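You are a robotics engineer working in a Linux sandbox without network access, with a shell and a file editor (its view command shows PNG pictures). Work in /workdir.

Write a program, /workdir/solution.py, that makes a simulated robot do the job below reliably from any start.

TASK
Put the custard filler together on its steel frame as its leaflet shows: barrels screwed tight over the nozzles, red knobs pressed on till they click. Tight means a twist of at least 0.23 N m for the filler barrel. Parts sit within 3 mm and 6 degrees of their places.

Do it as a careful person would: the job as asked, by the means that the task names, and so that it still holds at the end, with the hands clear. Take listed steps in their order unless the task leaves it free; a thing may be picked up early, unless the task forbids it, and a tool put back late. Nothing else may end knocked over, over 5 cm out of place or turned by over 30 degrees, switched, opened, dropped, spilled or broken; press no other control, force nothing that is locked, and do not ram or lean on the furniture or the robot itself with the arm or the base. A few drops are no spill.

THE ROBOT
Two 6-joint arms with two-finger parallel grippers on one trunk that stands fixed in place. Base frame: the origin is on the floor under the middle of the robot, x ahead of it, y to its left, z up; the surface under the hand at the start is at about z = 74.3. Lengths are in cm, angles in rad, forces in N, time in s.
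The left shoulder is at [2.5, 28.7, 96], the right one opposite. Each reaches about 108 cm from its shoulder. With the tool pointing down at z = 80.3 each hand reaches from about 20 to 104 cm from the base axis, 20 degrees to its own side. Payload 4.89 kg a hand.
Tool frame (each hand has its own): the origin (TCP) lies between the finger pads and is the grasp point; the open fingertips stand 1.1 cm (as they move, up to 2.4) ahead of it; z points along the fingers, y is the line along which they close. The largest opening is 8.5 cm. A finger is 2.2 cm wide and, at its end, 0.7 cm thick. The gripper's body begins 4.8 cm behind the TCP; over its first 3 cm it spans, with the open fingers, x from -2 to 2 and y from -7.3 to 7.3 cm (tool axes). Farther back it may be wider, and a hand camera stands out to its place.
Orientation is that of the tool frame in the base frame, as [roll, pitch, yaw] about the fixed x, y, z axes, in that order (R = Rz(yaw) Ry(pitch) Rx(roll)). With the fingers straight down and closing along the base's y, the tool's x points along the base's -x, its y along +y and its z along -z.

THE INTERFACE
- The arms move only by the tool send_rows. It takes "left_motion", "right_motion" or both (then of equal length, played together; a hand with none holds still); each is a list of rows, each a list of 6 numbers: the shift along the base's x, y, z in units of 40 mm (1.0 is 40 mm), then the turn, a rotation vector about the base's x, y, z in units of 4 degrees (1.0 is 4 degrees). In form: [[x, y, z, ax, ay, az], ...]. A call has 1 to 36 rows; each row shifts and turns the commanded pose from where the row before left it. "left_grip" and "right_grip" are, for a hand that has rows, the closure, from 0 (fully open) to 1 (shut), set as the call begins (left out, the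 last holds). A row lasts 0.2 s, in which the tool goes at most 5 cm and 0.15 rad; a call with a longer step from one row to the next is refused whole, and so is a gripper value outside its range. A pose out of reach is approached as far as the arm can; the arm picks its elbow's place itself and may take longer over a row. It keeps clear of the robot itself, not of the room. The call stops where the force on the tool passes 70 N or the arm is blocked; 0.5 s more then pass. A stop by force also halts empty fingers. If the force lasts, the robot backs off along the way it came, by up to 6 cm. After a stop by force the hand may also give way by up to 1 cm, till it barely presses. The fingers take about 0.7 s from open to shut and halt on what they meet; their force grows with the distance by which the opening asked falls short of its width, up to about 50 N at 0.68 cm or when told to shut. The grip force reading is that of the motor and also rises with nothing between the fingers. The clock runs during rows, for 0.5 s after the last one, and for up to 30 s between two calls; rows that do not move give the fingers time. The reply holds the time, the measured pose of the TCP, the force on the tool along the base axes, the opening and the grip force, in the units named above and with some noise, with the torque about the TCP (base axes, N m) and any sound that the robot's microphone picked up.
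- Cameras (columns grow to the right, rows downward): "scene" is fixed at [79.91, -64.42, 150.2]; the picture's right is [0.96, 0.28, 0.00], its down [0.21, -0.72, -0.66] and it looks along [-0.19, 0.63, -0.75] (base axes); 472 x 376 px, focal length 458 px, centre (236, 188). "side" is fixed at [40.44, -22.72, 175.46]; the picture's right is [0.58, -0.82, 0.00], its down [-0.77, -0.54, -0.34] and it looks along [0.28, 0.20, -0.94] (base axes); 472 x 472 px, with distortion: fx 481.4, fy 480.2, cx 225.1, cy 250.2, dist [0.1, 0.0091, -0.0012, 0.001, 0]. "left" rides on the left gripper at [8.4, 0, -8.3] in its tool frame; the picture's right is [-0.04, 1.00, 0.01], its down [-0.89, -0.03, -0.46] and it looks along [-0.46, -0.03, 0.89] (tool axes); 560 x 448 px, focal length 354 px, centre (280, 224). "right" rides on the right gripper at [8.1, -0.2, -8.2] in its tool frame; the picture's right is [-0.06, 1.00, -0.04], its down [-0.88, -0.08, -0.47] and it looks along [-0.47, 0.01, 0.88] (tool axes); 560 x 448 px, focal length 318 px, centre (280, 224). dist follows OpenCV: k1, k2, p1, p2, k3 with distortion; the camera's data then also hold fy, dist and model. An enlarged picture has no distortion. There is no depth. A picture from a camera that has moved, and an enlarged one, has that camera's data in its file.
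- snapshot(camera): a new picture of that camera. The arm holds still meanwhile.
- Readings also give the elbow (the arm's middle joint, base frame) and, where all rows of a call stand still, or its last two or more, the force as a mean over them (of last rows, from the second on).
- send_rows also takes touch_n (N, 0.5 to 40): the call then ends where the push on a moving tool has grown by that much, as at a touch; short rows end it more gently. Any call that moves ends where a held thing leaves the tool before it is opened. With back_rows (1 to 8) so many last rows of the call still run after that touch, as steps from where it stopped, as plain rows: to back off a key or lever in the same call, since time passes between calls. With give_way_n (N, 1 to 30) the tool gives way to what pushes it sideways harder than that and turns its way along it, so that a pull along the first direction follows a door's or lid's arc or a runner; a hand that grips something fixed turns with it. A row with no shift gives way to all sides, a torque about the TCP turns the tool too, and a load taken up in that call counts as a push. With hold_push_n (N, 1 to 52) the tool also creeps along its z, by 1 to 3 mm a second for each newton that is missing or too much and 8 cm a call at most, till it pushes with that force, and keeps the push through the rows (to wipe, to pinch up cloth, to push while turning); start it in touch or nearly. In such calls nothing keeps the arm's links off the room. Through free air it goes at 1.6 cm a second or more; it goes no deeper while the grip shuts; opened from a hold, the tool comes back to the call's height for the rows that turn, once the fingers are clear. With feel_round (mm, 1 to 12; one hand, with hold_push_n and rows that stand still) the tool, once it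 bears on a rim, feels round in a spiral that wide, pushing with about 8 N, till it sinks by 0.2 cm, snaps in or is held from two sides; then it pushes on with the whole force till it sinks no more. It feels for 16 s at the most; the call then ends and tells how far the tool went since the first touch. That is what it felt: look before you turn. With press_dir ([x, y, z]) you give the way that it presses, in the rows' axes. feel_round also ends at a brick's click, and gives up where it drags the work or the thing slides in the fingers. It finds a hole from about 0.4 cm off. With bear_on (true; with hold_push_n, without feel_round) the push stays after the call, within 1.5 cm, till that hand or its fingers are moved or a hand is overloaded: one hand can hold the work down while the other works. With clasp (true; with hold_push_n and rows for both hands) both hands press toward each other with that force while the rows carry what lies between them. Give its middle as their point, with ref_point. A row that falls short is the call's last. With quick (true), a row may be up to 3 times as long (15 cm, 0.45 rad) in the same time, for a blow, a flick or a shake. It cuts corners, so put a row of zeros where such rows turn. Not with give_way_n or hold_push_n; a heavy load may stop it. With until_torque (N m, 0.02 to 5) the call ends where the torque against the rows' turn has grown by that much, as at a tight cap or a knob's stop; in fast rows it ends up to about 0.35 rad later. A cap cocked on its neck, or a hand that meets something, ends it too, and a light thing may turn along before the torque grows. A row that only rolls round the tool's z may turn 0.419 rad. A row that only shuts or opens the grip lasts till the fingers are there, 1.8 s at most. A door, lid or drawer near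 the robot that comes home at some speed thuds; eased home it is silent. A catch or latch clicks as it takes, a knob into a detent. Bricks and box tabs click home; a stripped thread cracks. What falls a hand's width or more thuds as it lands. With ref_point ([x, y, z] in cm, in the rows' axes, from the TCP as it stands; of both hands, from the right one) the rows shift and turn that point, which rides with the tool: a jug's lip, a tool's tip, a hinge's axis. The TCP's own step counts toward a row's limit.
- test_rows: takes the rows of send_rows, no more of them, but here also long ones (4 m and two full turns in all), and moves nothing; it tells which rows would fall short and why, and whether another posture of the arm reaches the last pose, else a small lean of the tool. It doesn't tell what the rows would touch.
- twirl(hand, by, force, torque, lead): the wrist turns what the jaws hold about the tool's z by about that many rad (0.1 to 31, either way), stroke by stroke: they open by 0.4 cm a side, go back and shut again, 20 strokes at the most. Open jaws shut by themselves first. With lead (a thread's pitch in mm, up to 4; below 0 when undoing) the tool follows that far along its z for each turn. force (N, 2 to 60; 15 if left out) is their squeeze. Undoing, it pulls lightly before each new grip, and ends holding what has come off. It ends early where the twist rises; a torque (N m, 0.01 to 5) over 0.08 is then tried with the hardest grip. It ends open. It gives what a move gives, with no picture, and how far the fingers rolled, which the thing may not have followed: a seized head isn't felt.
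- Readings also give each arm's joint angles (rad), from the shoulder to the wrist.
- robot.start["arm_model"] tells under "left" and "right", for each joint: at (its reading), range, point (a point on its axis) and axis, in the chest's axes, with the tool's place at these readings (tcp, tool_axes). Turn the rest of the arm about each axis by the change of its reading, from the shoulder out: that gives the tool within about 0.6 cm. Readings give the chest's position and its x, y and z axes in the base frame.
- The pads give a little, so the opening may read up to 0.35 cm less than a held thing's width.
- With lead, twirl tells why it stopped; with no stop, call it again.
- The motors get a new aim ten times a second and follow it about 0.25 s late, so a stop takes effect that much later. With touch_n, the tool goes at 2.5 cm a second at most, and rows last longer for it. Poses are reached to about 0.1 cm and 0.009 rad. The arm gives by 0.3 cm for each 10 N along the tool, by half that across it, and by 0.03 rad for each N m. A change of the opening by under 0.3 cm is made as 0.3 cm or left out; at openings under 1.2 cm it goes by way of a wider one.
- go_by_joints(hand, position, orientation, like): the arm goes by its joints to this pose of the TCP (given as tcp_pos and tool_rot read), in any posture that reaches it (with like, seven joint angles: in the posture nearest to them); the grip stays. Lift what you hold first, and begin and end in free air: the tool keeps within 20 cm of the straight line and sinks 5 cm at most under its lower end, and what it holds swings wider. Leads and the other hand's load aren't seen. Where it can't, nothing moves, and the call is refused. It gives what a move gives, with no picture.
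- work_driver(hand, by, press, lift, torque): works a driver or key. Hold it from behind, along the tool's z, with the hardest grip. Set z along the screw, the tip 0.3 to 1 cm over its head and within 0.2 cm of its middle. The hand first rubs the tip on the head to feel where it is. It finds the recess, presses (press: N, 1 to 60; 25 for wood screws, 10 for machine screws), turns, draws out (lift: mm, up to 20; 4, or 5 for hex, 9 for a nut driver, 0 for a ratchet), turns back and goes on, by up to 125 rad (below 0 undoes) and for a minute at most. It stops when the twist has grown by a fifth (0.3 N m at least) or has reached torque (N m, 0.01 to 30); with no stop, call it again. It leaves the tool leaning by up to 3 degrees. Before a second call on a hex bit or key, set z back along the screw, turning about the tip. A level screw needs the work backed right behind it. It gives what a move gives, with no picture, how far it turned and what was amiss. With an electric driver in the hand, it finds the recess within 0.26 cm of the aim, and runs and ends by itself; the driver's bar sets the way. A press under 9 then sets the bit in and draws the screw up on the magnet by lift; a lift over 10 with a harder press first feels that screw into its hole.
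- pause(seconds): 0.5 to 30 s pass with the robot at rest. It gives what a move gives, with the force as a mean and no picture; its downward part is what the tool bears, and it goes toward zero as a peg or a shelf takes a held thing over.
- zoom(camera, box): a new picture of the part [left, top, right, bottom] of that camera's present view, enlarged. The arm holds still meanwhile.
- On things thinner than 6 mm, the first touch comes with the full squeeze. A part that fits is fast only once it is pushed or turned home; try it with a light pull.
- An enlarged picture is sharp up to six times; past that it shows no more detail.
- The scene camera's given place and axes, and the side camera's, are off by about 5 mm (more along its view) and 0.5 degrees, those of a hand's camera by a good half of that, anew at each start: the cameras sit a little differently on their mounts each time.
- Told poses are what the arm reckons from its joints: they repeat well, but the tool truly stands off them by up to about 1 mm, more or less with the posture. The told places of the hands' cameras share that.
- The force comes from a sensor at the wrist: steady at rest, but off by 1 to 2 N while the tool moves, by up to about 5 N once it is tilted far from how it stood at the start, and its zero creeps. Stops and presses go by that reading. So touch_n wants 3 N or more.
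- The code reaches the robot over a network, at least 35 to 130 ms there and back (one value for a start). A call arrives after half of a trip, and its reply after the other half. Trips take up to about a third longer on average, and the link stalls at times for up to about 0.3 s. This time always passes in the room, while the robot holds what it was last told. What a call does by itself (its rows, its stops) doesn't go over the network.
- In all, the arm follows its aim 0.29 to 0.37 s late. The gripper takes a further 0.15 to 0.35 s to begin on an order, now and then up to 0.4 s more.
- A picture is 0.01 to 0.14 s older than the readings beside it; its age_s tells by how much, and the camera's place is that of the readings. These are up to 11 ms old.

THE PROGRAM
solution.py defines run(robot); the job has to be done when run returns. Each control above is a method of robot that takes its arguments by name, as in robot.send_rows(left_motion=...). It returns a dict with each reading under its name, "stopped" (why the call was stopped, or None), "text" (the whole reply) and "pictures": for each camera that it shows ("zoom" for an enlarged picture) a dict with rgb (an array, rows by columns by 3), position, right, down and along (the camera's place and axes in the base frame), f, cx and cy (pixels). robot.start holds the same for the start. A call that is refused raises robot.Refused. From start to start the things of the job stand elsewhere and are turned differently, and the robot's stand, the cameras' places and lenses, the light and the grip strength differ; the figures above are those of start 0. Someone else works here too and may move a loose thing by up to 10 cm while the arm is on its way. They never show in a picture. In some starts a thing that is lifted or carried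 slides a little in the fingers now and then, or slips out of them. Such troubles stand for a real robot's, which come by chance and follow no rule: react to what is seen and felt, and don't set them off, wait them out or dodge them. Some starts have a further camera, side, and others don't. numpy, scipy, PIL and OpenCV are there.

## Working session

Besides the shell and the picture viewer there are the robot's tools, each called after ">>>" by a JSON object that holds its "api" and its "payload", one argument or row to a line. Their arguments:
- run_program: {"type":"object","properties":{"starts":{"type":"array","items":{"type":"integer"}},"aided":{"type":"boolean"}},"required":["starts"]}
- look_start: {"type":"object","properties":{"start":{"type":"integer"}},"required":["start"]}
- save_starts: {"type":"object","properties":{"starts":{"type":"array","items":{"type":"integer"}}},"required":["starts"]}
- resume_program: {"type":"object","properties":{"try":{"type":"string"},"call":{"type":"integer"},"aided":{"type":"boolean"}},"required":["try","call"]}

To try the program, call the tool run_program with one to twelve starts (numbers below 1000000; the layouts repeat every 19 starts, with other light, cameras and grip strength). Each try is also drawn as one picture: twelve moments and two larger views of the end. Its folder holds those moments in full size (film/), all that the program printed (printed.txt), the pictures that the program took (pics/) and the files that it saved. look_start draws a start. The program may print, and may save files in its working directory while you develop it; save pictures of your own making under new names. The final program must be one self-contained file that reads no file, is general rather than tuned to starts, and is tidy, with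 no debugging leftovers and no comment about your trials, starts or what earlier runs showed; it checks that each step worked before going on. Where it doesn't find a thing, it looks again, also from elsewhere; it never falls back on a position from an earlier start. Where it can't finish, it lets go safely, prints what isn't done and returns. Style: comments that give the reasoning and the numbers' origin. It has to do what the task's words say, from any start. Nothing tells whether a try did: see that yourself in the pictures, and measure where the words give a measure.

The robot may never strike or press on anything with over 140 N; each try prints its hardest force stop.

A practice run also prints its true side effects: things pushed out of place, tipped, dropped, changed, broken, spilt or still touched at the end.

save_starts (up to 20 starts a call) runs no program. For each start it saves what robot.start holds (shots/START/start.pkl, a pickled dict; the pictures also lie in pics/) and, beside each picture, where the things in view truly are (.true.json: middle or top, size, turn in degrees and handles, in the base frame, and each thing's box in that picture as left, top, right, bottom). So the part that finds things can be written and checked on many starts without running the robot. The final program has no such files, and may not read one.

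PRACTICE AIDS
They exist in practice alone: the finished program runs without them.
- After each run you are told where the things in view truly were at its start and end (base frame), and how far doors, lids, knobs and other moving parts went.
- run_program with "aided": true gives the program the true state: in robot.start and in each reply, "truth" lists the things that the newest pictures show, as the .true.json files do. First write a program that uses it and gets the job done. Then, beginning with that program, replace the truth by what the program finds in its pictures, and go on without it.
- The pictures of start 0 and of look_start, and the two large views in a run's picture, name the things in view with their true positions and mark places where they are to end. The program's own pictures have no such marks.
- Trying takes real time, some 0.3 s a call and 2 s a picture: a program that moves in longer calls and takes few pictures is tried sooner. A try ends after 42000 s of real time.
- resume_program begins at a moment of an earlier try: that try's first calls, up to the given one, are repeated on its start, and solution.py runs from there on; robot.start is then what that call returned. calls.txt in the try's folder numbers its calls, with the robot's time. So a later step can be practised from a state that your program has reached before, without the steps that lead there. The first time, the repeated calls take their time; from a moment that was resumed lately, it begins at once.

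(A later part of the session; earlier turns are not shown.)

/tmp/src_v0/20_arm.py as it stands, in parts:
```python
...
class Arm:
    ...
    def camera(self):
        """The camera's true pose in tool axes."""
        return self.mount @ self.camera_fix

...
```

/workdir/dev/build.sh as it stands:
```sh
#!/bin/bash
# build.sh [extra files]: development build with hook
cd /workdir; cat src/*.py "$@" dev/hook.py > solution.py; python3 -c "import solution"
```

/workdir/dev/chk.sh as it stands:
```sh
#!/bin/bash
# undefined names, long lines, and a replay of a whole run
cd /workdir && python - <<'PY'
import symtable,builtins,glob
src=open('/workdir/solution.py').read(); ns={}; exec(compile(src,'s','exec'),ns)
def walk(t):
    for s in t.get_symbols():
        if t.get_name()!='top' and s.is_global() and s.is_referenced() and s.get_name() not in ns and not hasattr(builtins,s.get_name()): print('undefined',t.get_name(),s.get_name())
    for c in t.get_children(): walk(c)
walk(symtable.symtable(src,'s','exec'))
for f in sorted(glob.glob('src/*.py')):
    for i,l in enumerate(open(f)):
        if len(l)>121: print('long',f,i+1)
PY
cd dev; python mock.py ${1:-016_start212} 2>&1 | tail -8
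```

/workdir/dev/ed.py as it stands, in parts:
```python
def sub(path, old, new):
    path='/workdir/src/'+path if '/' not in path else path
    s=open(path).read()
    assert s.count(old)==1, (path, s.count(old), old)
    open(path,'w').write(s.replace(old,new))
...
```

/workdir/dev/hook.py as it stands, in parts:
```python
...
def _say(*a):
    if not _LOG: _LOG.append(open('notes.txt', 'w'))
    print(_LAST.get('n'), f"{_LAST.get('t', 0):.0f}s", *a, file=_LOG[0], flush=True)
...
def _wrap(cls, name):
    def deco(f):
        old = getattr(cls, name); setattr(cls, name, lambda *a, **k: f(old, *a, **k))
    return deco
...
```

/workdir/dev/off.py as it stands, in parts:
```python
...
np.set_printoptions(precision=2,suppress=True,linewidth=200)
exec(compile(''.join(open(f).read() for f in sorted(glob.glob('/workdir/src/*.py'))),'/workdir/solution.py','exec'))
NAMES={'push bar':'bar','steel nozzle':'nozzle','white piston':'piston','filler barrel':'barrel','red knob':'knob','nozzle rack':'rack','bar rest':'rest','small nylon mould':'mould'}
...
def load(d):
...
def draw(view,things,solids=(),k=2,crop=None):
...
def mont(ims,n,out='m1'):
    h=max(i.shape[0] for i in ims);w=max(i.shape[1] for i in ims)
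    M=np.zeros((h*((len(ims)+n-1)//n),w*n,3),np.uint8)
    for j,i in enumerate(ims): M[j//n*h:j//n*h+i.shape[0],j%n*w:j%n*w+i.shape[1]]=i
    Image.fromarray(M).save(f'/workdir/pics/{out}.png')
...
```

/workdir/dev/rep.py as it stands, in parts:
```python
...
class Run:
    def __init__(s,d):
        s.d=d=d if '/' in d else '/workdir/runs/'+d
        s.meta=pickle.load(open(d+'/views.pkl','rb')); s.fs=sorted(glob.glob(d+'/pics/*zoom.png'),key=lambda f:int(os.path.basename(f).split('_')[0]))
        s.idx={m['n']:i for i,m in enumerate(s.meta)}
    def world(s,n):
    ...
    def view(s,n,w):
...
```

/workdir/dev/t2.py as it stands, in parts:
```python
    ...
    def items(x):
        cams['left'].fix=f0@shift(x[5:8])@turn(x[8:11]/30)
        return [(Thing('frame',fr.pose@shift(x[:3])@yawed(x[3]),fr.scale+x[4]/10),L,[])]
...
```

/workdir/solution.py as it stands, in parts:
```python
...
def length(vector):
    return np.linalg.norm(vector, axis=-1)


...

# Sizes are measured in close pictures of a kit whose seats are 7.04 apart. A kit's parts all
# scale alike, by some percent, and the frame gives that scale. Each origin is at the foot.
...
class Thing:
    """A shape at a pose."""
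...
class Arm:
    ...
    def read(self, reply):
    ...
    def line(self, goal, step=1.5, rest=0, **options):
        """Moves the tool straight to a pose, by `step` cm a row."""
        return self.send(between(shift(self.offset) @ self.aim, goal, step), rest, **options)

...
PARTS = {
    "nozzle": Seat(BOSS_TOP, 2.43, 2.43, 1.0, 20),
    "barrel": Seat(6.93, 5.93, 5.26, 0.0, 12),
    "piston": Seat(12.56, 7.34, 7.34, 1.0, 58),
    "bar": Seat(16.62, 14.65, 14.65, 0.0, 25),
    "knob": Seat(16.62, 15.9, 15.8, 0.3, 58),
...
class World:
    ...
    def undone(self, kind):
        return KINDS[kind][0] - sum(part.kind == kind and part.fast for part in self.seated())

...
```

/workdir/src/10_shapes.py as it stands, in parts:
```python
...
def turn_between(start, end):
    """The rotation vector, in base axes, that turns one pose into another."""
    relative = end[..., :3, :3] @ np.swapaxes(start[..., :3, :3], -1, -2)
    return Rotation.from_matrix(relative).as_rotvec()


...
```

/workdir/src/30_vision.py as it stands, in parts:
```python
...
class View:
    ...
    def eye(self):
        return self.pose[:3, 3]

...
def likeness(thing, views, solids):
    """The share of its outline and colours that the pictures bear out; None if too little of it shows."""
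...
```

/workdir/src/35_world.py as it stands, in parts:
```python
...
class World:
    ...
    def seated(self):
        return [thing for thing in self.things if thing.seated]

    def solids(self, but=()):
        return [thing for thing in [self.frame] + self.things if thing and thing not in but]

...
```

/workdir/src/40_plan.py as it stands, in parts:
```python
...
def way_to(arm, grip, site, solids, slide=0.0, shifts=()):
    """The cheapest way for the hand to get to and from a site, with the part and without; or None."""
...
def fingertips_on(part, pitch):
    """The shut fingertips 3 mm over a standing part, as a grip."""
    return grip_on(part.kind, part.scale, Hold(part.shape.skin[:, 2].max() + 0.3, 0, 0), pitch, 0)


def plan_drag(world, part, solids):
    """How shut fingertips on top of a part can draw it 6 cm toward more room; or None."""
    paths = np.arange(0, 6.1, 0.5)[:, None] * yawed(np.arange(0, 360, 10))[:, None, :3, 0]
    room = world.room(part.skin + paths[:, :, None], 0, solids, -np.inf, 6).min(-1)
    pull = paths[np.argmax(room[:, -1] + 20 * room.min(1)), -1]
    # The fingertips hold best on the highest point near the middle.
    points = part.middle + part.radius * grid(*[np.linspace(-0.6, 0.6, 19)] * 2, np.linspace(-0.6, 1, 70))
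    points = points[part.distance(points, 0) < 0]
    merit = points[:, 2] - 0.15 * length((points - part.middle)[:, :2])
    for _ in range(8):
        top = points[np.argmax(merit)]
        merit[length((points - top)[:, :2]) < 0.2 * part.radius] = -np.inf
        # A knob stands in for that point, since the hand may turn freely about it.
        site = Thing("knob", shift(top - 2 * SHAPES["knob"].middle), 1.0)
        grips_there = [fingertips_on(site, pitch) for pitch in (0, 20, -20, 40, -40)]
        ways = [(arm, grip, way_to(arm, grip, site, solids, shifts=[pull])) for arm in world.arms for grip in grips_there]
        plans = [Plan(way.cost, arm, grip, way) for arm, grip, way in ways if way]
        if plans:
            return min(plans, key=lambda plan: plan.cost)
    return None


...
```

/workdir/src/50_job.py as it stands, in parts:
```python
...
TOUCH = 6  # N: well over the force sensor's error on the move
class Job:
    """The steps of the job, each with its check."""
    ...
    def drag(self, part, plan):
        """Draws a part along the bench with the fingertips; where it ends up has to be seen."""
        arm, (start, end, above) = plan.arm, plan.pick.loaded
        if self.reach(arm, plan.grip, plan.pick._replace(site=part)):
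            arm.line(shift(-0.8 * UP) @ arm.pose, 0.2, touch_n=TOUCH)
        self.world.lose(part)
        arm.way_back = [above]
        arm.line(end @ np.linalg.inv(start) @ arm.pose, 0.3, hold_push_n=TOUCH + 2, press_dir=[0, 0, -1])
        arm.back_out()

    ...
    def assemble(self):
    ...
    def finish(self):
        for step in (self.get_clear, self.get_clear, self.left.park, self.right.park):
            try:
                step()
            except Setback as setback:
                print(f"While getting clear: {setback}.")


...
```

```bash
cd /workdir && tail -12 runs/019_start301/notes.txt | cut -c1-250; tail -8 runs/019_start301/calls.txt | cut -c1-200; tail -8 runs/019_start301/trace.txt | cut -c1-200; tail -12 runs/019_start303/notes.txt | cut -c1-250; tail -8 runs/019_start303/calls.txt | cut -c1-200;  tail -8 runs/019_start303/trace.txt | cut -c1-200
```

```text
617 1400s LOOK_FOR bar {'knob': 1}
623 1405s   found [] missing {'knob': 1} knob0.24 knob0.24 knob0.37 knob0.24 knob0.23 knob0.23 knob0.23 knob0.29 knob0.23 knob0.32 knob0.23 knob0.24
623 1405s FETCH knob [ 61.58 -15.58  74.68] left  cost 0.6 grip 0.0 pick 0.5 tilt 0 out [0.  0.  0.6]
627 1440s   watch [ 0.08  0.01 -0.  ] err [ 0.06  0.03 -0.02] tilt 0.0/0 moul0.68 moul0.6 moul0.34 moul0.78 moul0.45 knob0.92 knob0.94
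629 1442s   watch [ 0.    0.02 -0.01] err [ 0.07  0.06 -0.03] tilt 0.0/0 knob0.99 knob0.97 knob0.73
634 1451s   width 2.27 / 2.25
636 1452s DROP knob [ -9.06 -24.53  13.1 ]
637 1453s    send_rows ['heard: thud']
638 1454s SETBACK the knob slipped out
638 1454s LOOK_FOR bar {'knob': 2}
644 1460s   found [('knob', array([ 54.18, -13.34,  74.86]), 'err [0.08 0.06 0.06] tilt 90.0/90')] missing {'knob': 1} knob0.41 knob0.5 knob0.3 knob0.38 knob0.42 knob0.51 knob0.44 knob0.48 knob0.34 knob0.55 knob0.42 knob0.44
646 1495s real 2643 cpu 512 {'test_rows': 86, 'send_rows': 1118, 'zoom': 78, 'twirl': 231} views 126
639 1454.4 s test_rows
640 1457.3 s send_rows
641 1457.3 s zoom
642 1457.4 s test_rows
643 1460.3 s send_rows
644 1460.3 s zoom
645 1490.3 s test_rows
646 1494.8 s send_rows
639 look_at/route_to/can_follow test_rows {'left_motion': 8}       ['every row is in reach']
640 further_views/look/look_at send_rows {'left_motion': 11} 1457.3 [55.17, -17.34, 98.84] 0.0 38.0 [-0.8, -0.5, -0.4] [0.08, -0.15, -0.02] []
641 further_views/look/view zoom {'camera': 'left', 'box': [66, 0, 493, 341]}       ['1.31 times; it has an f, cx and cy of its own']
642 look_at/route_to/can_follow test_rows {'left_motion': 8}       ['every row is in reach']
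643 further_views/look/look_at send_rows {'left_motion': 11} 1460.3 [67.99, -6.09, 97.68] 0.0 38.2 [-0.7, -0.4, 1.2] [0.05, -0.12, -0.04] []
644 further_views/look/view zoom {'camera': 'left', 'box': [65, 0, 492, 341]}       ['1.31 times; it has an f, cx and cy of its own']
645 go/route_to/can_follow test_rows {'left_motion': 19}       ['every row is in reach']
646 finish/park/go send_rows {'left_motion': 19} 1494.8 [25.95, 26.1, 135.99] 0.0 37.8 [-0.3, -0.6, 0.8] [0.09, -0.04, -0.01] []
537 1218s   width 1.36 / 1.36
542 1228s   held [-0.01  0.01  0.03] [ 0.1  0.4 -0. ] before err [-0.    0.12  0.01] tilt 0.2/0 after err [ 0.02  0.17 -0.03] tilt 0.6/0 pist0.96 pist0.96 pist0.96 pist0.96
545 1234s   lower True [-0.01  0.02 -0.08] tilt 0 BENCH F 1.4 
549 1238s   watch [ 0.04 -0.07  0.  ] err [-0.02  0.06 -0.  ] tilt 0.0/0 rack0.95 bar0.73 pist0.89 pist0.95
549 1238s FETCH knob [ 79.02 -10.44  74.71] right  cost 1.2 grip 0.0 pick 0.5 tilt 21 out [0.  0.  0.6]
553 1275s   watch [ 0.04 -0.03 -0.  ] err [0.07 0.03 0.11] tilt 129.0/129 knob0.85 knob0.93
555 1278s   watch [ 0.03  0.02 -0.  ] err [0.09 0.04 0.11] tilt 129.0/129 knob0.96 knob0.94 knob0.8
560 1287s   width 2.28 / 2.33
565 1296s   held [0.07 0.02 0.05] [-0.1  1.3 -0.3] before err [0.05 0.04 0.13] tilt 90.2/90 after err [0.   0.08 0.03] tilt 91.5/90 knob0.88 knob0.89 knob0.91 knob0.91
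568 1302s   lower True [ 0.02 -0.    0.02] tilt 19 BENCH F 1.6 
572 1307s   watch [-0.02 -0.15 -0.  ] err [ 0.02  0.01 -0.01] tilt 90.0/90 rest0.34 rest0.54 moul0.76 moul0.74 moul0.63 pist0.92 pist0.92 knob0.91 knob0.53 knob0.94
574 1334s real 2357 cpu 451 {'test_rows': 49, 'send_rows': 961, 'zoom': 93, 'twirl': 187} views 131
567 1300.1 s send_rows
568 1301.9 s send_rows
569 1303.2 s send_rows
570 1304.6 s send_rows
571 1307.1 s send_rows
572 1307.2 s zoom
573 1330.0 s test_rows
574 1334.0 s send_rows
567 deliver/lower/line send_rows {'touch_n': 6, 'right_motion': 4} 1300.1 [41.45, -12.1, 76.92] 2.28 89.4 [0.0, -1.8, 1.5] [0.23, 0.02, 0.09] []
568 lower/sink/line send_rows {'touch_n': 6, 'right_motion': 6} 1301.9 [41.44, -12.09, 76.41] 2.28 90.0 [-0.1, -1.3, 1.0] [0.18, -0.05, 0.07] ["stopped in row 6 (right hand): the force on the tool cha
569 move/deliver/set_opening send_rows {'right_grip': 0.54, 'right_motion': 1} 1303.2 [41.44, -12.09, 76.4] 3.96 0.0 [-0.3, -1.0, 1.0] [0.12, -0.06, 0.06] []
570 deliver/back_out/line send_rows {'right_motion': 3} 1304.6 [40.16, -11.94, 80.16] 3.96 0.2 [-0.4, -2.0, 1.2] [0.24, -0.06, 0.08] []
571 deliver/back_out/line send_rows {'right_motion': 9} 1307.1 [39.98, -11.94, 88.08] 3.96 1.0 [1.0, -1.7, 0.9] [0.21, 0.12, 0.06] []
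572 deliver/watch/view zoom {'camera': 'right', 'box': [0, 0, 560, 448]}       ['1.00 times; it has an f, cx and cy of its own']
573 go/route_to/can_follow test_rows {'right_motion': 16}       ['every row is in reach']
574 finish/park/go send_rows {'right_motion': 16} 1334.0 [25.97, -25.94, 136.07] 3.96 0.0 [0.0, -2.9, 1.0] [0.41, -0.04, -0.01] []
```

```bash
cd /workdir/dev && cat ed.py && cat > /tmp/e60.py <<'EOF'
from ed import *
sub('40_plan.py', '''        grips_there = [fingertips_on(site, pitch) for pitch in (0, 20, -20, 40, -40)]
        ways = [(arm, grip, way_to(arm, grip, site, solids, shifts=[pull])) for arm in world.arms for grip in grips_there]
''', '''        touches = [fingertips_on(site, pitch) for pitch in (0, 20, -20, 40, -40)]
        ways = [(arm, grip, way_to(arm, grip, site, solids, shifts=[pull])) for arm in world.arms for grip in touches]
''')
sub('50_job.py', '''        arm.way_back = [above]
        arm.line(end @ np.linalg.inv(start) @ arm.pose, 0.3, hold_push_n=TOUCH + 2, press_dir=[0, 0, -1])
''', '''        if length((arm.pose - start)[:3, 3]) < 0.9:  # or else they met something other than the part
            arm.way_back = [above]
            arm.line(end @ np.linalg.inv(start) @ arm.pose, 0.3, hold_push_n=TOUCH + 2, press_dir=[0, 0, -1])
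''')
EOF
PYTHONPATH=. python /tmp/e60.py
cat > extra3.py <<'EOF'


# ---- resume from the last map of an earlier run
_SAVED = _pk.loads(__import__('zlib').decompress(__import__('base64').b64decode("@@@")))
def _run(robot):
    now = robot.start
    m, start = min(_SAVED, key=lambda s: sum(length(s[0]['tool'][h][:3, 3] - now[h + '_tcp_pos']) for h in ('left', 'right')))
    for p in start['pictures'].values(): p['rgb'] = np.zeros(p['rgb'], np.uint8)
    robot.start = start
    job = Job(robot); w = job.world
    for a in w.arms:
        a.read(now); a.aim = a.told; a.offset = m['offset'][a.name]; a.camera.fix = m['fix'][a.name]
    w.scene.fix = m['fix']['scene']; job.fixed_cameras = [w.scene]
    w.frame = Thing('frame', *m['frame']); w.missing = collections.Counter(m['missing']); w.last_seen = m['last_seen']
    for k, P, sc, se, f in m['things']: t = Thing(k, P, sc, se); t.fast = f; w.things.append(t)
    job.survey = lambda: None
    try: job.assemble()
    except Unfinished as reason: print(f"Giving up: {reason}.")
    finally: job.finish()
    print({kind: w.undone(kind) for kind in PARTS})
@_wrap(Job, 'drag')
def _f(old, job, part, plan):
    _say('DRAG', part.kind, part.middle, plan.arm.name, plan.pick.loaded[1][:3, 3] - plan.pick.loaded[0][:3, 3]); old(job, part, plan)
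EOF
cat > mk3.py <<'EOF'
import sys,pickle,zlib,base64,glob
saved=[]
for d in sys.argv[1:]:
    m=pickle.load(open(f'/workdir/runs/{d}/views.pkl','rb'))[-1]
    m={k:v for k,v in m.items() if k not in('balls','truth','pic')}
    st=pickle.load(open(f"/workdir/shots/{d.split('start')[1]}/start.pkl",'rb'))
    for p in st['pictures'].values(): p['rgb']=p['rgb'].shape
    saved.append((m,st))
blob=base64.b64encode(zlib.compress(pickle.dumps(saved))).decode()
src=''.join(open(f).read() for f in sorted(glob.glob('/workdir/src/*.py')))+open('hook.py').read()+open('extra3.py').read().replace('@@@',blob)
open('/workdir/solution.py','w').write(src)
EOF
./build.sh; ./chk.sh; python mk3.py 019_start301 019_start303; cd ..; python -c "import solution"; sed -n '/def drag/,/def handier/p' src/50_job.py
```

```text
def sub(path, old, new):
    path='/workdir/src/'+path if '/' not in path else path
    s=open(path).read()
    assert s.count(old)==1, (path, s.count(old), old)
    open(path,'w').write(s.replace(old,new))
def cut(path, start, end, new):
    """replace from start marker up to (not including) end marker (None = to the end)"""
    path='/workdir/src/'+path if '/' not in path else path
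    s=open(path).read()
    assert s.count(start)==1, (path, s.count(start), start)
    a=s.index(start); b=len(s) if end is None else s.index(end,a+1)
    open(path,'w').write(s[:a]+new+s[b:])
The custard filler is together.
    def drag(self, part, plan):
        """Draws a part along the bench with the fingertips; where it ends up has to be seen."""
        arm, (start, end, above) = plan.arm, plan.pick.loaded
        if self.reach(arm, plan.grip, plan.pick._replace(site=part)):
            arm.line(shift(-0.8 * UP) @ arm.pose, 0.2, touch_n=TOUCH)
        self.world.lose(part)
        if length((arm.pose - start)[:3, 3]) < 0.9:  # or else they met something other than the part
            arm.way_back = [above]
            arm.line(end @ np.linalg.inv(start) @ arm.pose, 0.3, hold_push_n=TOUCH + 2, press_dir=[0, 0, -1])
        arm.back_out()

    def handier_way(self, part, grip):
```

>>> {"api": "resume_program", "payload": {
  "try": "019_start301",
  "call": 644,
  "aided": true
}}

```text
start 301: the program ran to its end; ended at 2136 s after 463 calls; force stops 0; side effects: none; picture: runs/021_start301/film.png
truly, at the start (base frame, cm): push bar middle [57.2, 10.3, 75.7], turned -82.0 degrees; steel nozzle middle [78.4, 10.0, 75.9], turned 15.0 degrees; white piston middle [65.8, 6.2, 78.4], turned 140.0 degrees; steel nozzle middle [84.0, 4.6, 75.9], turned 35.0 degrees; white piston middle [78.6, -4.7, 78.4], turned -82.0 degrees; steel nozzle middle [50.4, 19.3, 75.9], turned 45.0 degrees; white piston middle [84.3, 14.0, 78.4], turned -93.0 degrees; filler barrel middle [54.1, 35.2, 75.7], turned -109.0 degrees; red knob middle [61.6, -15.6, 74.7], turned 111.0 degrees; filler barrel middle [84.1, 22.2, 75.7], turned 157.0 degrees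; red knob middle [69.9, -11.8, 74.7], turned 9.0 degrees; filler barrel middle [70.0, 35.2, 75.7], turned -97.0 degrees; red knob middle [52.4, 4.6, 74.7], turned -140.0 degrees; small nylon mould middle [60.9, -28.8, 75.3], turned -90.0 degrees; small nylon mould middle [66.9, -22.0, 75.3], turned -117.0 degrees; small nylon mould middle [53.8, -33.7, 75.3], turned -57.0 degrees
truly, at the end (base frame, cm): push bar middle [72.5, 8.9, 89.1], turned -96.0 degrees; steel nozzle middle [73.4, 16.0, 78.4], turned -71.0 degrees; white piston middle [72.6, 8.9, 85.8], turned 45.0 degrees; steel nozzle middle [71.8, 1.8, 78.4], turned -147.0 degrees; white piston middle [71.9, 1.8, 85.8], turned 172.0 degrees; steel nozzle middle [72.6, 8.9, 78.4], turned -61.0 degrees; white piston middle [73.3, 16.0, 85.8], turned 90.0 degrees; filler barrel middle [71.9, 1.8, 82.7], turned 73.0 degrees; red knob middle [54.1, -13.4, 74.8], turned 154.0 degrees; filler barrel middle [72.6, 8.9, 82.7], turned 166.0 degrees; red knob middle [50.0, 19.4, 74.8], turned 55.0 degrees; filler barrel middle [73.3, 16.1, 82.7], turned 137.0 degrees; red knob middle [71.9, 1.8, 90.7], turned 130.0 degrees
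Trying again: a bar couldn't be gripped where it lay.
Trying again: the knob didn't stay in its place.
Trying again: the knob isn't in its place after the press.
Trying again: the knob isn't in its place after the press.
Trying again: the knob isn't in its place after the press.
Trying again: the knob isn't in its place after the press.
Trying again: the knob isn't in its place after the press.
Trying again: the knob isn't in its place after the press.
Trying again: the knob isn't in its place after the press.
Trying again: the knob isn't in its place after the press.
Trying again: the knob isn't in its place after the press.
Trying again: the knob isn't in its place after the press.
Trying again: the knob isn't in its place after the press.
Trying again: the knob isn't in its place after the press.
Trying again: the knob isn't in its place after the press.
Trying again: the knob isn't in its place after the press.
Giving up: too many setbacks.
{'nozzle': 0, 'barrel': 0, 'piston': 0, 'bar': 0, 'knob': 3}
```

```bash
cd /workdir && cut -c1-230 runs/021_start301/notes.txt | head -60
```

```text
None 0s LOOK_FOR nozzle {'knob': 2}
6 1466s   found [('knob', array([ 54.19, -13.33,  74.85]), 'err [0.09 0.07 0.05] tilt 90.0/90')] missing {'knob': 1} knob0.34 knob0.37 knob0.14 knob0.32 knob0.41 knob0.55 knob0.08 knob0.12 knob0.43 knob0.46 knob0.41 knob0.42
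6 1466s DRAG bar [67.5   8.91 74.34] right [-3.  -5.2  0. ]
12 1507s   watch [0.02 0.03 0.  ] err [ 0.12  0.04 -0.05] tilt 0.0/179 rack0.97 bar0.93 rest0.43 rest0.74 bar0.99
14 1509s   watch [0.   0.02 0.01] err [ 0.12  0.06 -0.05] tilt 0.0/179 rack0.93 bar0.96 rest0.77 rest0.79 bar0.96
18 1521s SETBACK a bar couldn't be gripped where it lay
18 1521s LOOK_FOR bar {'bar': 1, 'knob': 1}
24 1526s   found [('bar', array([64.75,  3.95, 74.28]), '')] missing {'knob': 1} bar0.28 bar0.26 bar0.28 bar0.39 bar0.65 bar0.61 bar0.29 bar0.28 bar0.28 bar0.27 bar1.0 bar1.0
24 1526s FETCH bar [64.75  3.95 74.28] right MAKESHIFT cost 5.8 grip 5.1 pick 0.6 tilt 0 out [0.  0.  0.6]
28 1557s   watch [-0.03 -0.03 -0.01]  bar0.94 rest0.23 rest0.69 moul0.68 moul0.73 bar0.94
30 1560s   watch [-0.    0.01 -0.01]  bar0.91 bar0.9
35 1568s   width 2.68 / 2.65
40 1578s   held [ 0. -0.  0.] [-0.  0.  0.] before err [-0.02  0.01  0.07] tilt 0.3/179 after err [-0.02  0.01  0.07] tilt 0.3/179 bar0.46 bar0.46 bar0.46 bar0.46
43 1584s   lower True [ 0.03  0.   -0.07] tilt 0 BENCH F 1.4 
47 1589s   watch [ 0.04  0.06 -0.01] err [0.02 0.06 0.11] tilt 0.0/180 rack0.23 rack0.93 bar0.97 bar0.98
47 1589s FETCH bar [44.02 23.96 74.31] right  cost 1.3 grip 0.4 pick 0.4 tilt 0 out [0.  0.  0.6]
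51 1594s   watch [-0.06 -0.01 -0.02] err [-0.04  0.05  0.09] tilt 0.0/180 bar1.0 knob0.36 knob0.93 bar1.0
53 1596s   watch [ 0.02  0.   -0.02] err [-0.03  0.05  0.07] tilt 0.0/180 bar0.99 bar1.0
58 1606s   width 2.68 / 2.65
63 1612s   held [-0.01  0.04  0.26] [0.1 1.6 0. ] before err [0.04 0.01 0.09] tilt 0.1/180 after err [ 0.07 -0.02 -0.17] tilt 1.5/180 bar0.69 bar0.68 bar0.69 bar0.7
66 1614s   held [ 0.01 -0.    0.06] [ 0.1 -0.  -0. ] before err [ 0.02  0.04 -0.1 ] tilt 0.2/178 after err [ 0.02  0.05 -0.16] tilt 0.2/178 bar0.67 bar0.68 bar0.66 bar0.67
69 1622s   lower True [ 0.06 -0.03 -0.23] tilt 2 seat F 3.3 
74 1626s   in_place True seen [-0.05  0.02 -0.12] 0.4 err [ 0.12 -0.07  0.04] tilt 0.0/180 bar0.75
74 1626s LOOK_FOR knob {'knob': 1}
106 1661s   found [('knob', array([49.99, 19.38, 74.86]), 'err [-0.01 -0.02  0.06] tilt 90.0/90')] missing {} knob0.41 knob0.43 knob0.19 knob0.2 knob0.11 knob0.17 knob0.1 knob0.14 knob0.25 knob0.3 knob0.42 knob0.43
106 1661s FETCH knob [45.37  8.75 74.68] left  cost 0.7 grip 0.0 pick 0.5 tilt 0 out [0.  0.  0.6]
110 1674s   watch [-0.   -0.01 -0.  ] err [ 0.07  0.04 -0.02] tilt 0.0/0 rest0.68 rest0.9 knob0.89 knob0.59 knob0.83 knob0.89
112 1677s   watch [-0.02 -0.01 -0.01] err [ 0.05  0.03 -0.02] tilt 0.0/0 knob0.99 knob0.99 knob0.76
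117 1686s   width 2.27 / 2.25
122 1691s   held [-0.  0. -0.] [ 0. -0. -0.] before err [ 0.07 -0.03  0.11] tilt 0.1/0 after err [ 0.07 -0.03  0.11] tilt 0.1/0 knob0.31 knob0.31 knob0.31 knob0.3
125 1697s   lower True [-0.    0.01  0.06] tilt 0 seat F 1.9 
130 1701s   in_place False seen [-0.01  0.   -0.09] 0.5 err [-0.   -0.06  0.05] tilt 0.0/0 knob0.28
130 1701s SETBACK the knob didn't stay in its place
130 1701s LOOK_FOR knob {'knob': 1}
136 1709s   found [('knob', array([71.9 ,  1.84, 90.85]), 'err [-0.   -0.06  0.05] tilt 0.0/0')] missing {} rest0.16 rest0.79 moul0.55 moul0.7 moul0.74 moul0.95 knob0.76 knob0.82 knob0.0 knob0.93
144 1721s    send_rows ['heard: snap']
148 1724s   in_place False seen [-0.02  0.01  0.05] 0.2 err [-0.    0.04  0.04] tilt 0.0/0 knob0.27
148 1724s SETBACK the knob isn't in its place after the press
148 1724s   press 25.9
148 1724s LOOK_FOR knob {'knob': 1}
154 1730s   found [('knob', array([71.9 ,  1.84, 90.85]), 'err [-0.    0.04  0.15] tilt 0.0/0')] missing {} rest0.77 rest0.78 moul0.69 moul0.77 moul0.75 moul0.89 knob0.75 knob0.79 knob0.0 knob0.9
171 1752s   in_place False seen [0.03 0.05 0.16] 0.1 err [-0.    0.04  0.04] tilt 0.0/0 knob0.29
171 1752s SETBACK the knob isn't in its place after the press
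171 1752s   press 57.5
171 1752s LOOK_FOR knob {'knob': 1}
177 1760s   found [('knob', array([71.9 ,  1.84, 90.85]), 'err [-0.    0.04  0.15] tilt 0.0/0')] missing {} rest0.76 rest0.78 moul0.73 moul0.75 moul0.77 moul0.85 knob0.82 knob0.01 knob0.88
194 1783s   in_place False seen [-0.05  0.   -0.08] 0.3 err [-0.    0.04  0.04] tilt 0.0/0 knob0.27
194 1783s SETBACK the knob isn't in its place after the press
194 1783s   press 57.2
194 1783s LOOK_FOR knob {'knob': 1}
200 1791s   found [('knob', array([71.9 ,  1.84, 90.85]), 'err [-0.    0.04  0.15] tilt 0.0/0')] missing {} rest0.71 rest0.72 moul0.7 moul0.76 moul0.79 moul0.93 knob0.75 knob0.81 knob0.0 knob0.9
217 1811s   in_place False seen [ 0.01  0.02 -0.18] 0.3 err [-0.    0.04  0.04] tilt 0.0/0 knob0.3
217 1811s SETBACK the knob isn't in its place after the press
217 1811s   press 57.5
217 1811s LOOK_FOR knob {'knob': 1}
223 1817s   found [('knob', array([71.9 ,  1.84, 90.85]), 'err [-0.    0.04  0.15] tilt 0.0/0')] missing {} rest0.77 rest0.72 moul0.7 moul0.75 moul0.78 moul0.9 knob0.8 knob0.82 knob0.0 knob0.9
240 1841s   in_place False seen [-0.04 -0.05 -0.09] 0.2 err [-0.    0.04  0.04] tilt 0.0/0 knob0.26
240 1841s SETBACK the knob isn't in its place after the press
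240 1841s   press 59.3
240 1841s LOOK_FOR knob {'knob': 1}
```

View /workdir/runs/021_start301/film.png

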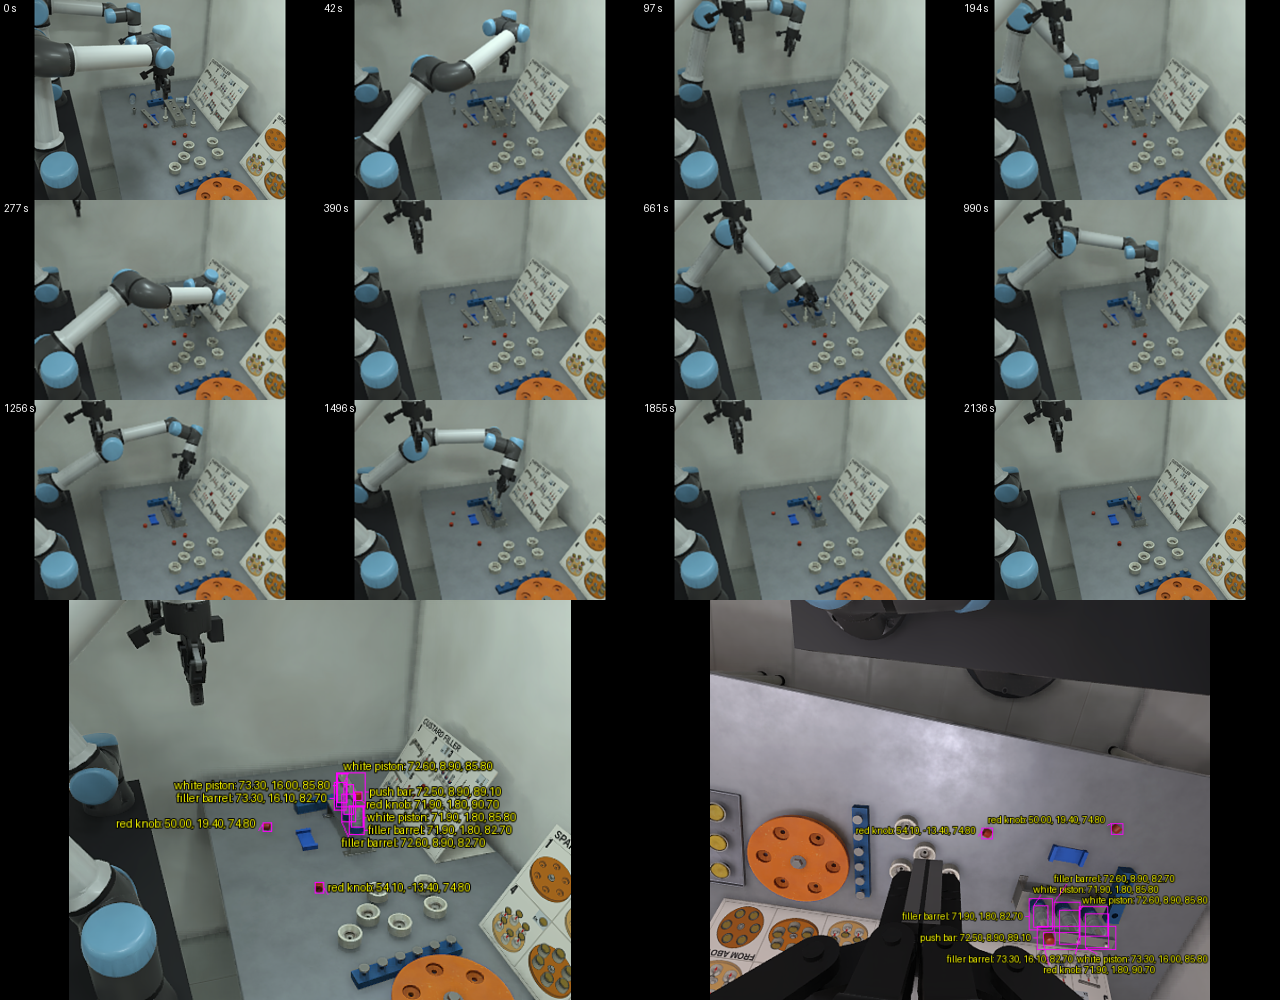

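```bash
cd /workdir/dev && cat show.py; ls ../runs/021_start301/pics | head -5; python - <<'EOF'
from rep import *
r=Run('021_start301'); print(len(r.meta),len(r.fs)); print([(m['n'],m['hand'],m['tag'][-30:]) for m in r.meta if 30<m['n']<150])
EOF
```

```text
from rep import *
ims=[]
for a in sys.argv[1:]:
    if '_' in a: R=Run(a); continue
    n=int(a); w=R.world(n); v=R.view(n,w); held=[x.held.moved(x.pose) for x in w.arms if x.held]
    im=draw(v,held or w.things,w.solids(),k=1); im=cv2.resize(im,(420,336),interpolation=cv2.INTER_AREA); cv2.putText(im,a,(5,15),0,.5,(255,255,0)); ims.append(im)
mont(ims,min(3,len(ims)))
1016_zoom.json
1016_zoom.png
1017_zoom.json
1017_zoom.png
1020_zoom.json
91 92
[(39, 'right', 'eliver/measure_held/both_views'), (40, 'scene', 'eliver/measure_held/both_views'), (47, 'right', 'move/deliver/watch'), (51, 'right', 'reach/checked/watch'), (53, 'right', 'reach/checked/watch'), (62, 'right', 'eliver/measure_held/both_views'), (63, 'scene', 'eliver/measure_held/both_views'), (65, 'right', 'eliver/measure_held/both_views'), (66, 'scene', 'eliver/measure_held/both_views'), (73, 'right', 'deliver/in_place/both_views'), (74, 'scene', 'deliver/in_place/both_views'), (77, 'right', 'k_for/further_views/sweep/look'), (80, 'right', 'k_for/further_views/sweep/look'), (83, 'right', 'k_for/further_views/sweep/look'), (86, 'right', 'k_for/further_views/sweep/look'), (89, 'right', 'k_for/further_views/sweep/look'), (92, 'right', 'k_for/further_views/sweep/look'), (97, 'left', 'k_for/further_views/sweep/look'), (100, 'left', 'k_for/further_views/sweep/look'), (103, 'left', 'k_for/further_views/sweep/look'), (106, 'left', 'k_for/further_views/sweep/look'), (110, 'left', 'reach/checked/watch'), (112, 'left', 'reach/checked/watch'), (121, 'left', 'eliver/measure_held/both_views'),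 (122, 'scene', 'eliver/measure_held/both_views'), (129, 'left', 'deliver/in_place/both_views'), (130, 'scene', 'deliver/in_place/both_views'), (133, 'left', 'look_for/further_views/look'), (136, 'left', 'look_for/further_views/look'), (147, 'left', 'press/in_place/both_views'), (148, 'scene', 'press/in_place/both_views')]
```

```bash
cd /workdir/dev && sed -i 's/        s.idx={m/        s.fs=s.fs[-len(s.meta):] if len(s.fs)==len(s.meta)+1 else s.fs\n        s.idx={m/' rep.py && python show.py 021_start301 121 122 129 130 147 148 && python - <<'EOF'
from rep import *
r=Run('021_start301')
for n in (129,130,147,148):
    w=r.world(n); v=r.view(n,w); k=[t for t in w.seated() if t.kind=='knob'][0]
    print(n,likeness(k,[v],w.solids(but=[k])), v.colours['red'].mean(), v.colours['blue'].mean(), v.grain)
EOF
```

```text
129 0.9577464788732394 0.06372767857142857 0.0018734056122448979 0.004424593
130 0.004157427937915743 0.011404615939415795 0.06827555896141363 0.0061258054
147 0.9852941176470589 0.06215720663265306 0.008254942602040816 0.005316993
148 0.0 0.01104963036422647 0.07012373782906599 0.0057015135
```

View /workdir/pics/m1.png

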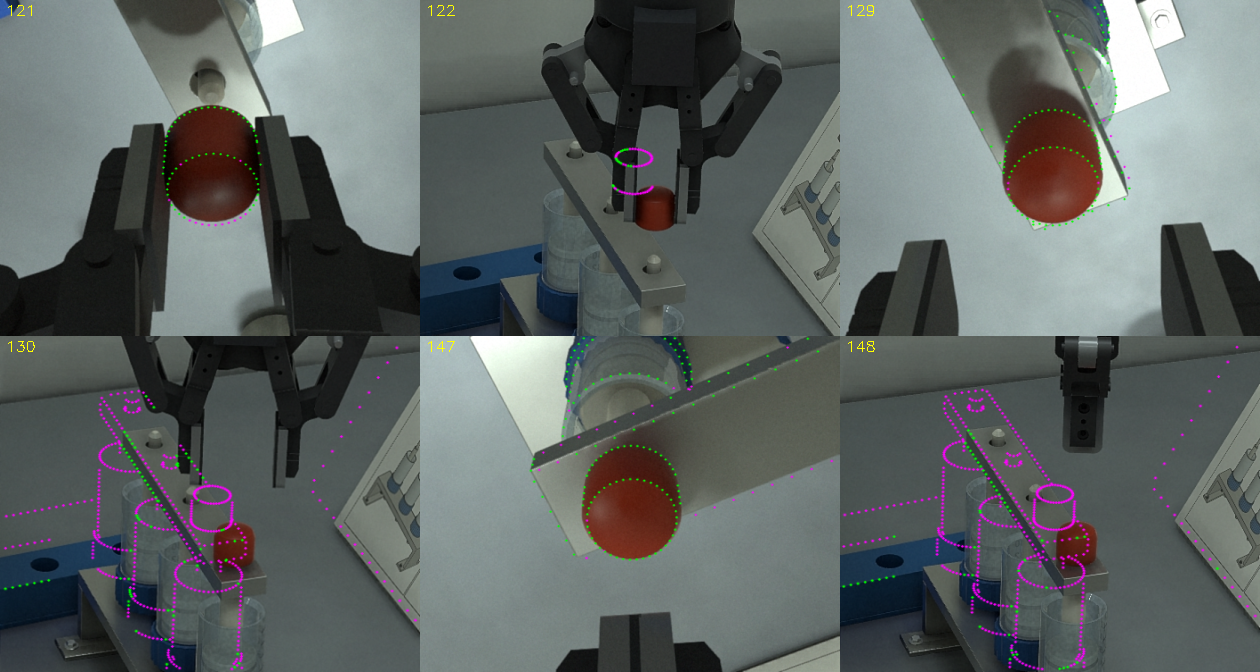

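```bash
cd /workdir/dev && python - <<'EOF'
from rep import *
import glob
for d in sorted(glob.glob('/workdir/runs/019_*'))+sorted(glob.glob('/workdir/runs/018_*')):
    r=Run(d); s=[m['n'] for m in r.meta if m['hand']=='scene']; f=r.meta[-1]['fix']['scene']
    print(d[-12:],len(s),s[:2],f[:3,3],np.degrees(turn_between(np.eye(4),f)))
EOF
python - <<'EOF'
import os; os.chdir('/workdir/dev')
from rep import *
r=Run('019_start301'); s=[m['n'] for m in r.meta if m['hand']=='scene']
w=r.world(r.meta[16]['n']); v=r.view(s[0],w); a=draw(v,[w.frame],[],k=1)
w.scene.fix=np.eye(4); b=draw(v,[w.frame],[],k=1); mont([a,b],2)
EOF
```

```text
019_start300 35 [26, 92] [-0.32 -0.34  1.22] [-0.38 -0.31  0.25]
019_start301 1 [26] [-0.02  0.27 -0.54] [-0.33  0.57 -0.31]
019_start302 30 [26, 135] [0.03 0.06 0.55] [ 0.07 -0.38  0.14]
019_start303 20 [26, 92] [-0.24  0.09  0.02] [-0.05 -0.09  0.47]
019_start304 40 [26, 92] [0.05 0.01 0.02] [-0.2  -0.32 -0.65]
019_start305 38 [26, 92] [ 0.31 -0.08  0.25] [ 0.18  0.19 -0.07]
019_start306 6 [26, 261] [ 0.24  0.08 -0.2 ] [0.21 0.03 0.3 ]
019_start307 50 [26, 93] [-0.04  0.43 -0.38] [-0.16 -0.28 -0.31]
019_start308 45 [26, 93] [0.1  0.17 0.38] [-0.29  0.11  0.15]
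019_start309 36 [26, 133] [-0.74  0.07 -0.1 ] [-0.18 -0.28  0.11]
019_start310 1 [26] [-0.03  0.15 -0.17] [ 0.15 -0.04  0.6 ]
019_start311 42 [26, 122] [ 0.16  0.09 -0.25] [-0.32  0.19 -0.38]
/018_start10 10 [26, 92] [-0.39  0.33 -0.27] [ 0.11 -0.19  0.17]
/018_start15 2 [26, 92] [0.06 0.22 0.59] [-0.3   0.29  0.02]
/018_start16 7 [26, 92] [ 0.19 -0.02 -0.16] [-0.02  0.59 -0.02]
s/018_start2 7 [26, 102] [0.15 0.06 0.24] [-0.19 -0.11 -0.31]
018_start204 34 [28, 94] [-0.31  0.37  0.28] [-0.43 -0.53  0.25]
018_start206 31 [26, 92] [ 0.42 -0.08  0.71] [-0.39 -0.07 -0.48]
018_start209 5 [26, 262] [-0.2  -0.53  0.1 ] [ 0.4   0.02 -0.66]
018_start214 34 [26, 92] [0.01 0.01 0.16] [ 0.09 -0.38 -0.28]
s/018_start4 8 [26, 93] [-0.12 -0.03  0.28] [-0.08  0.2  -0.39]
```

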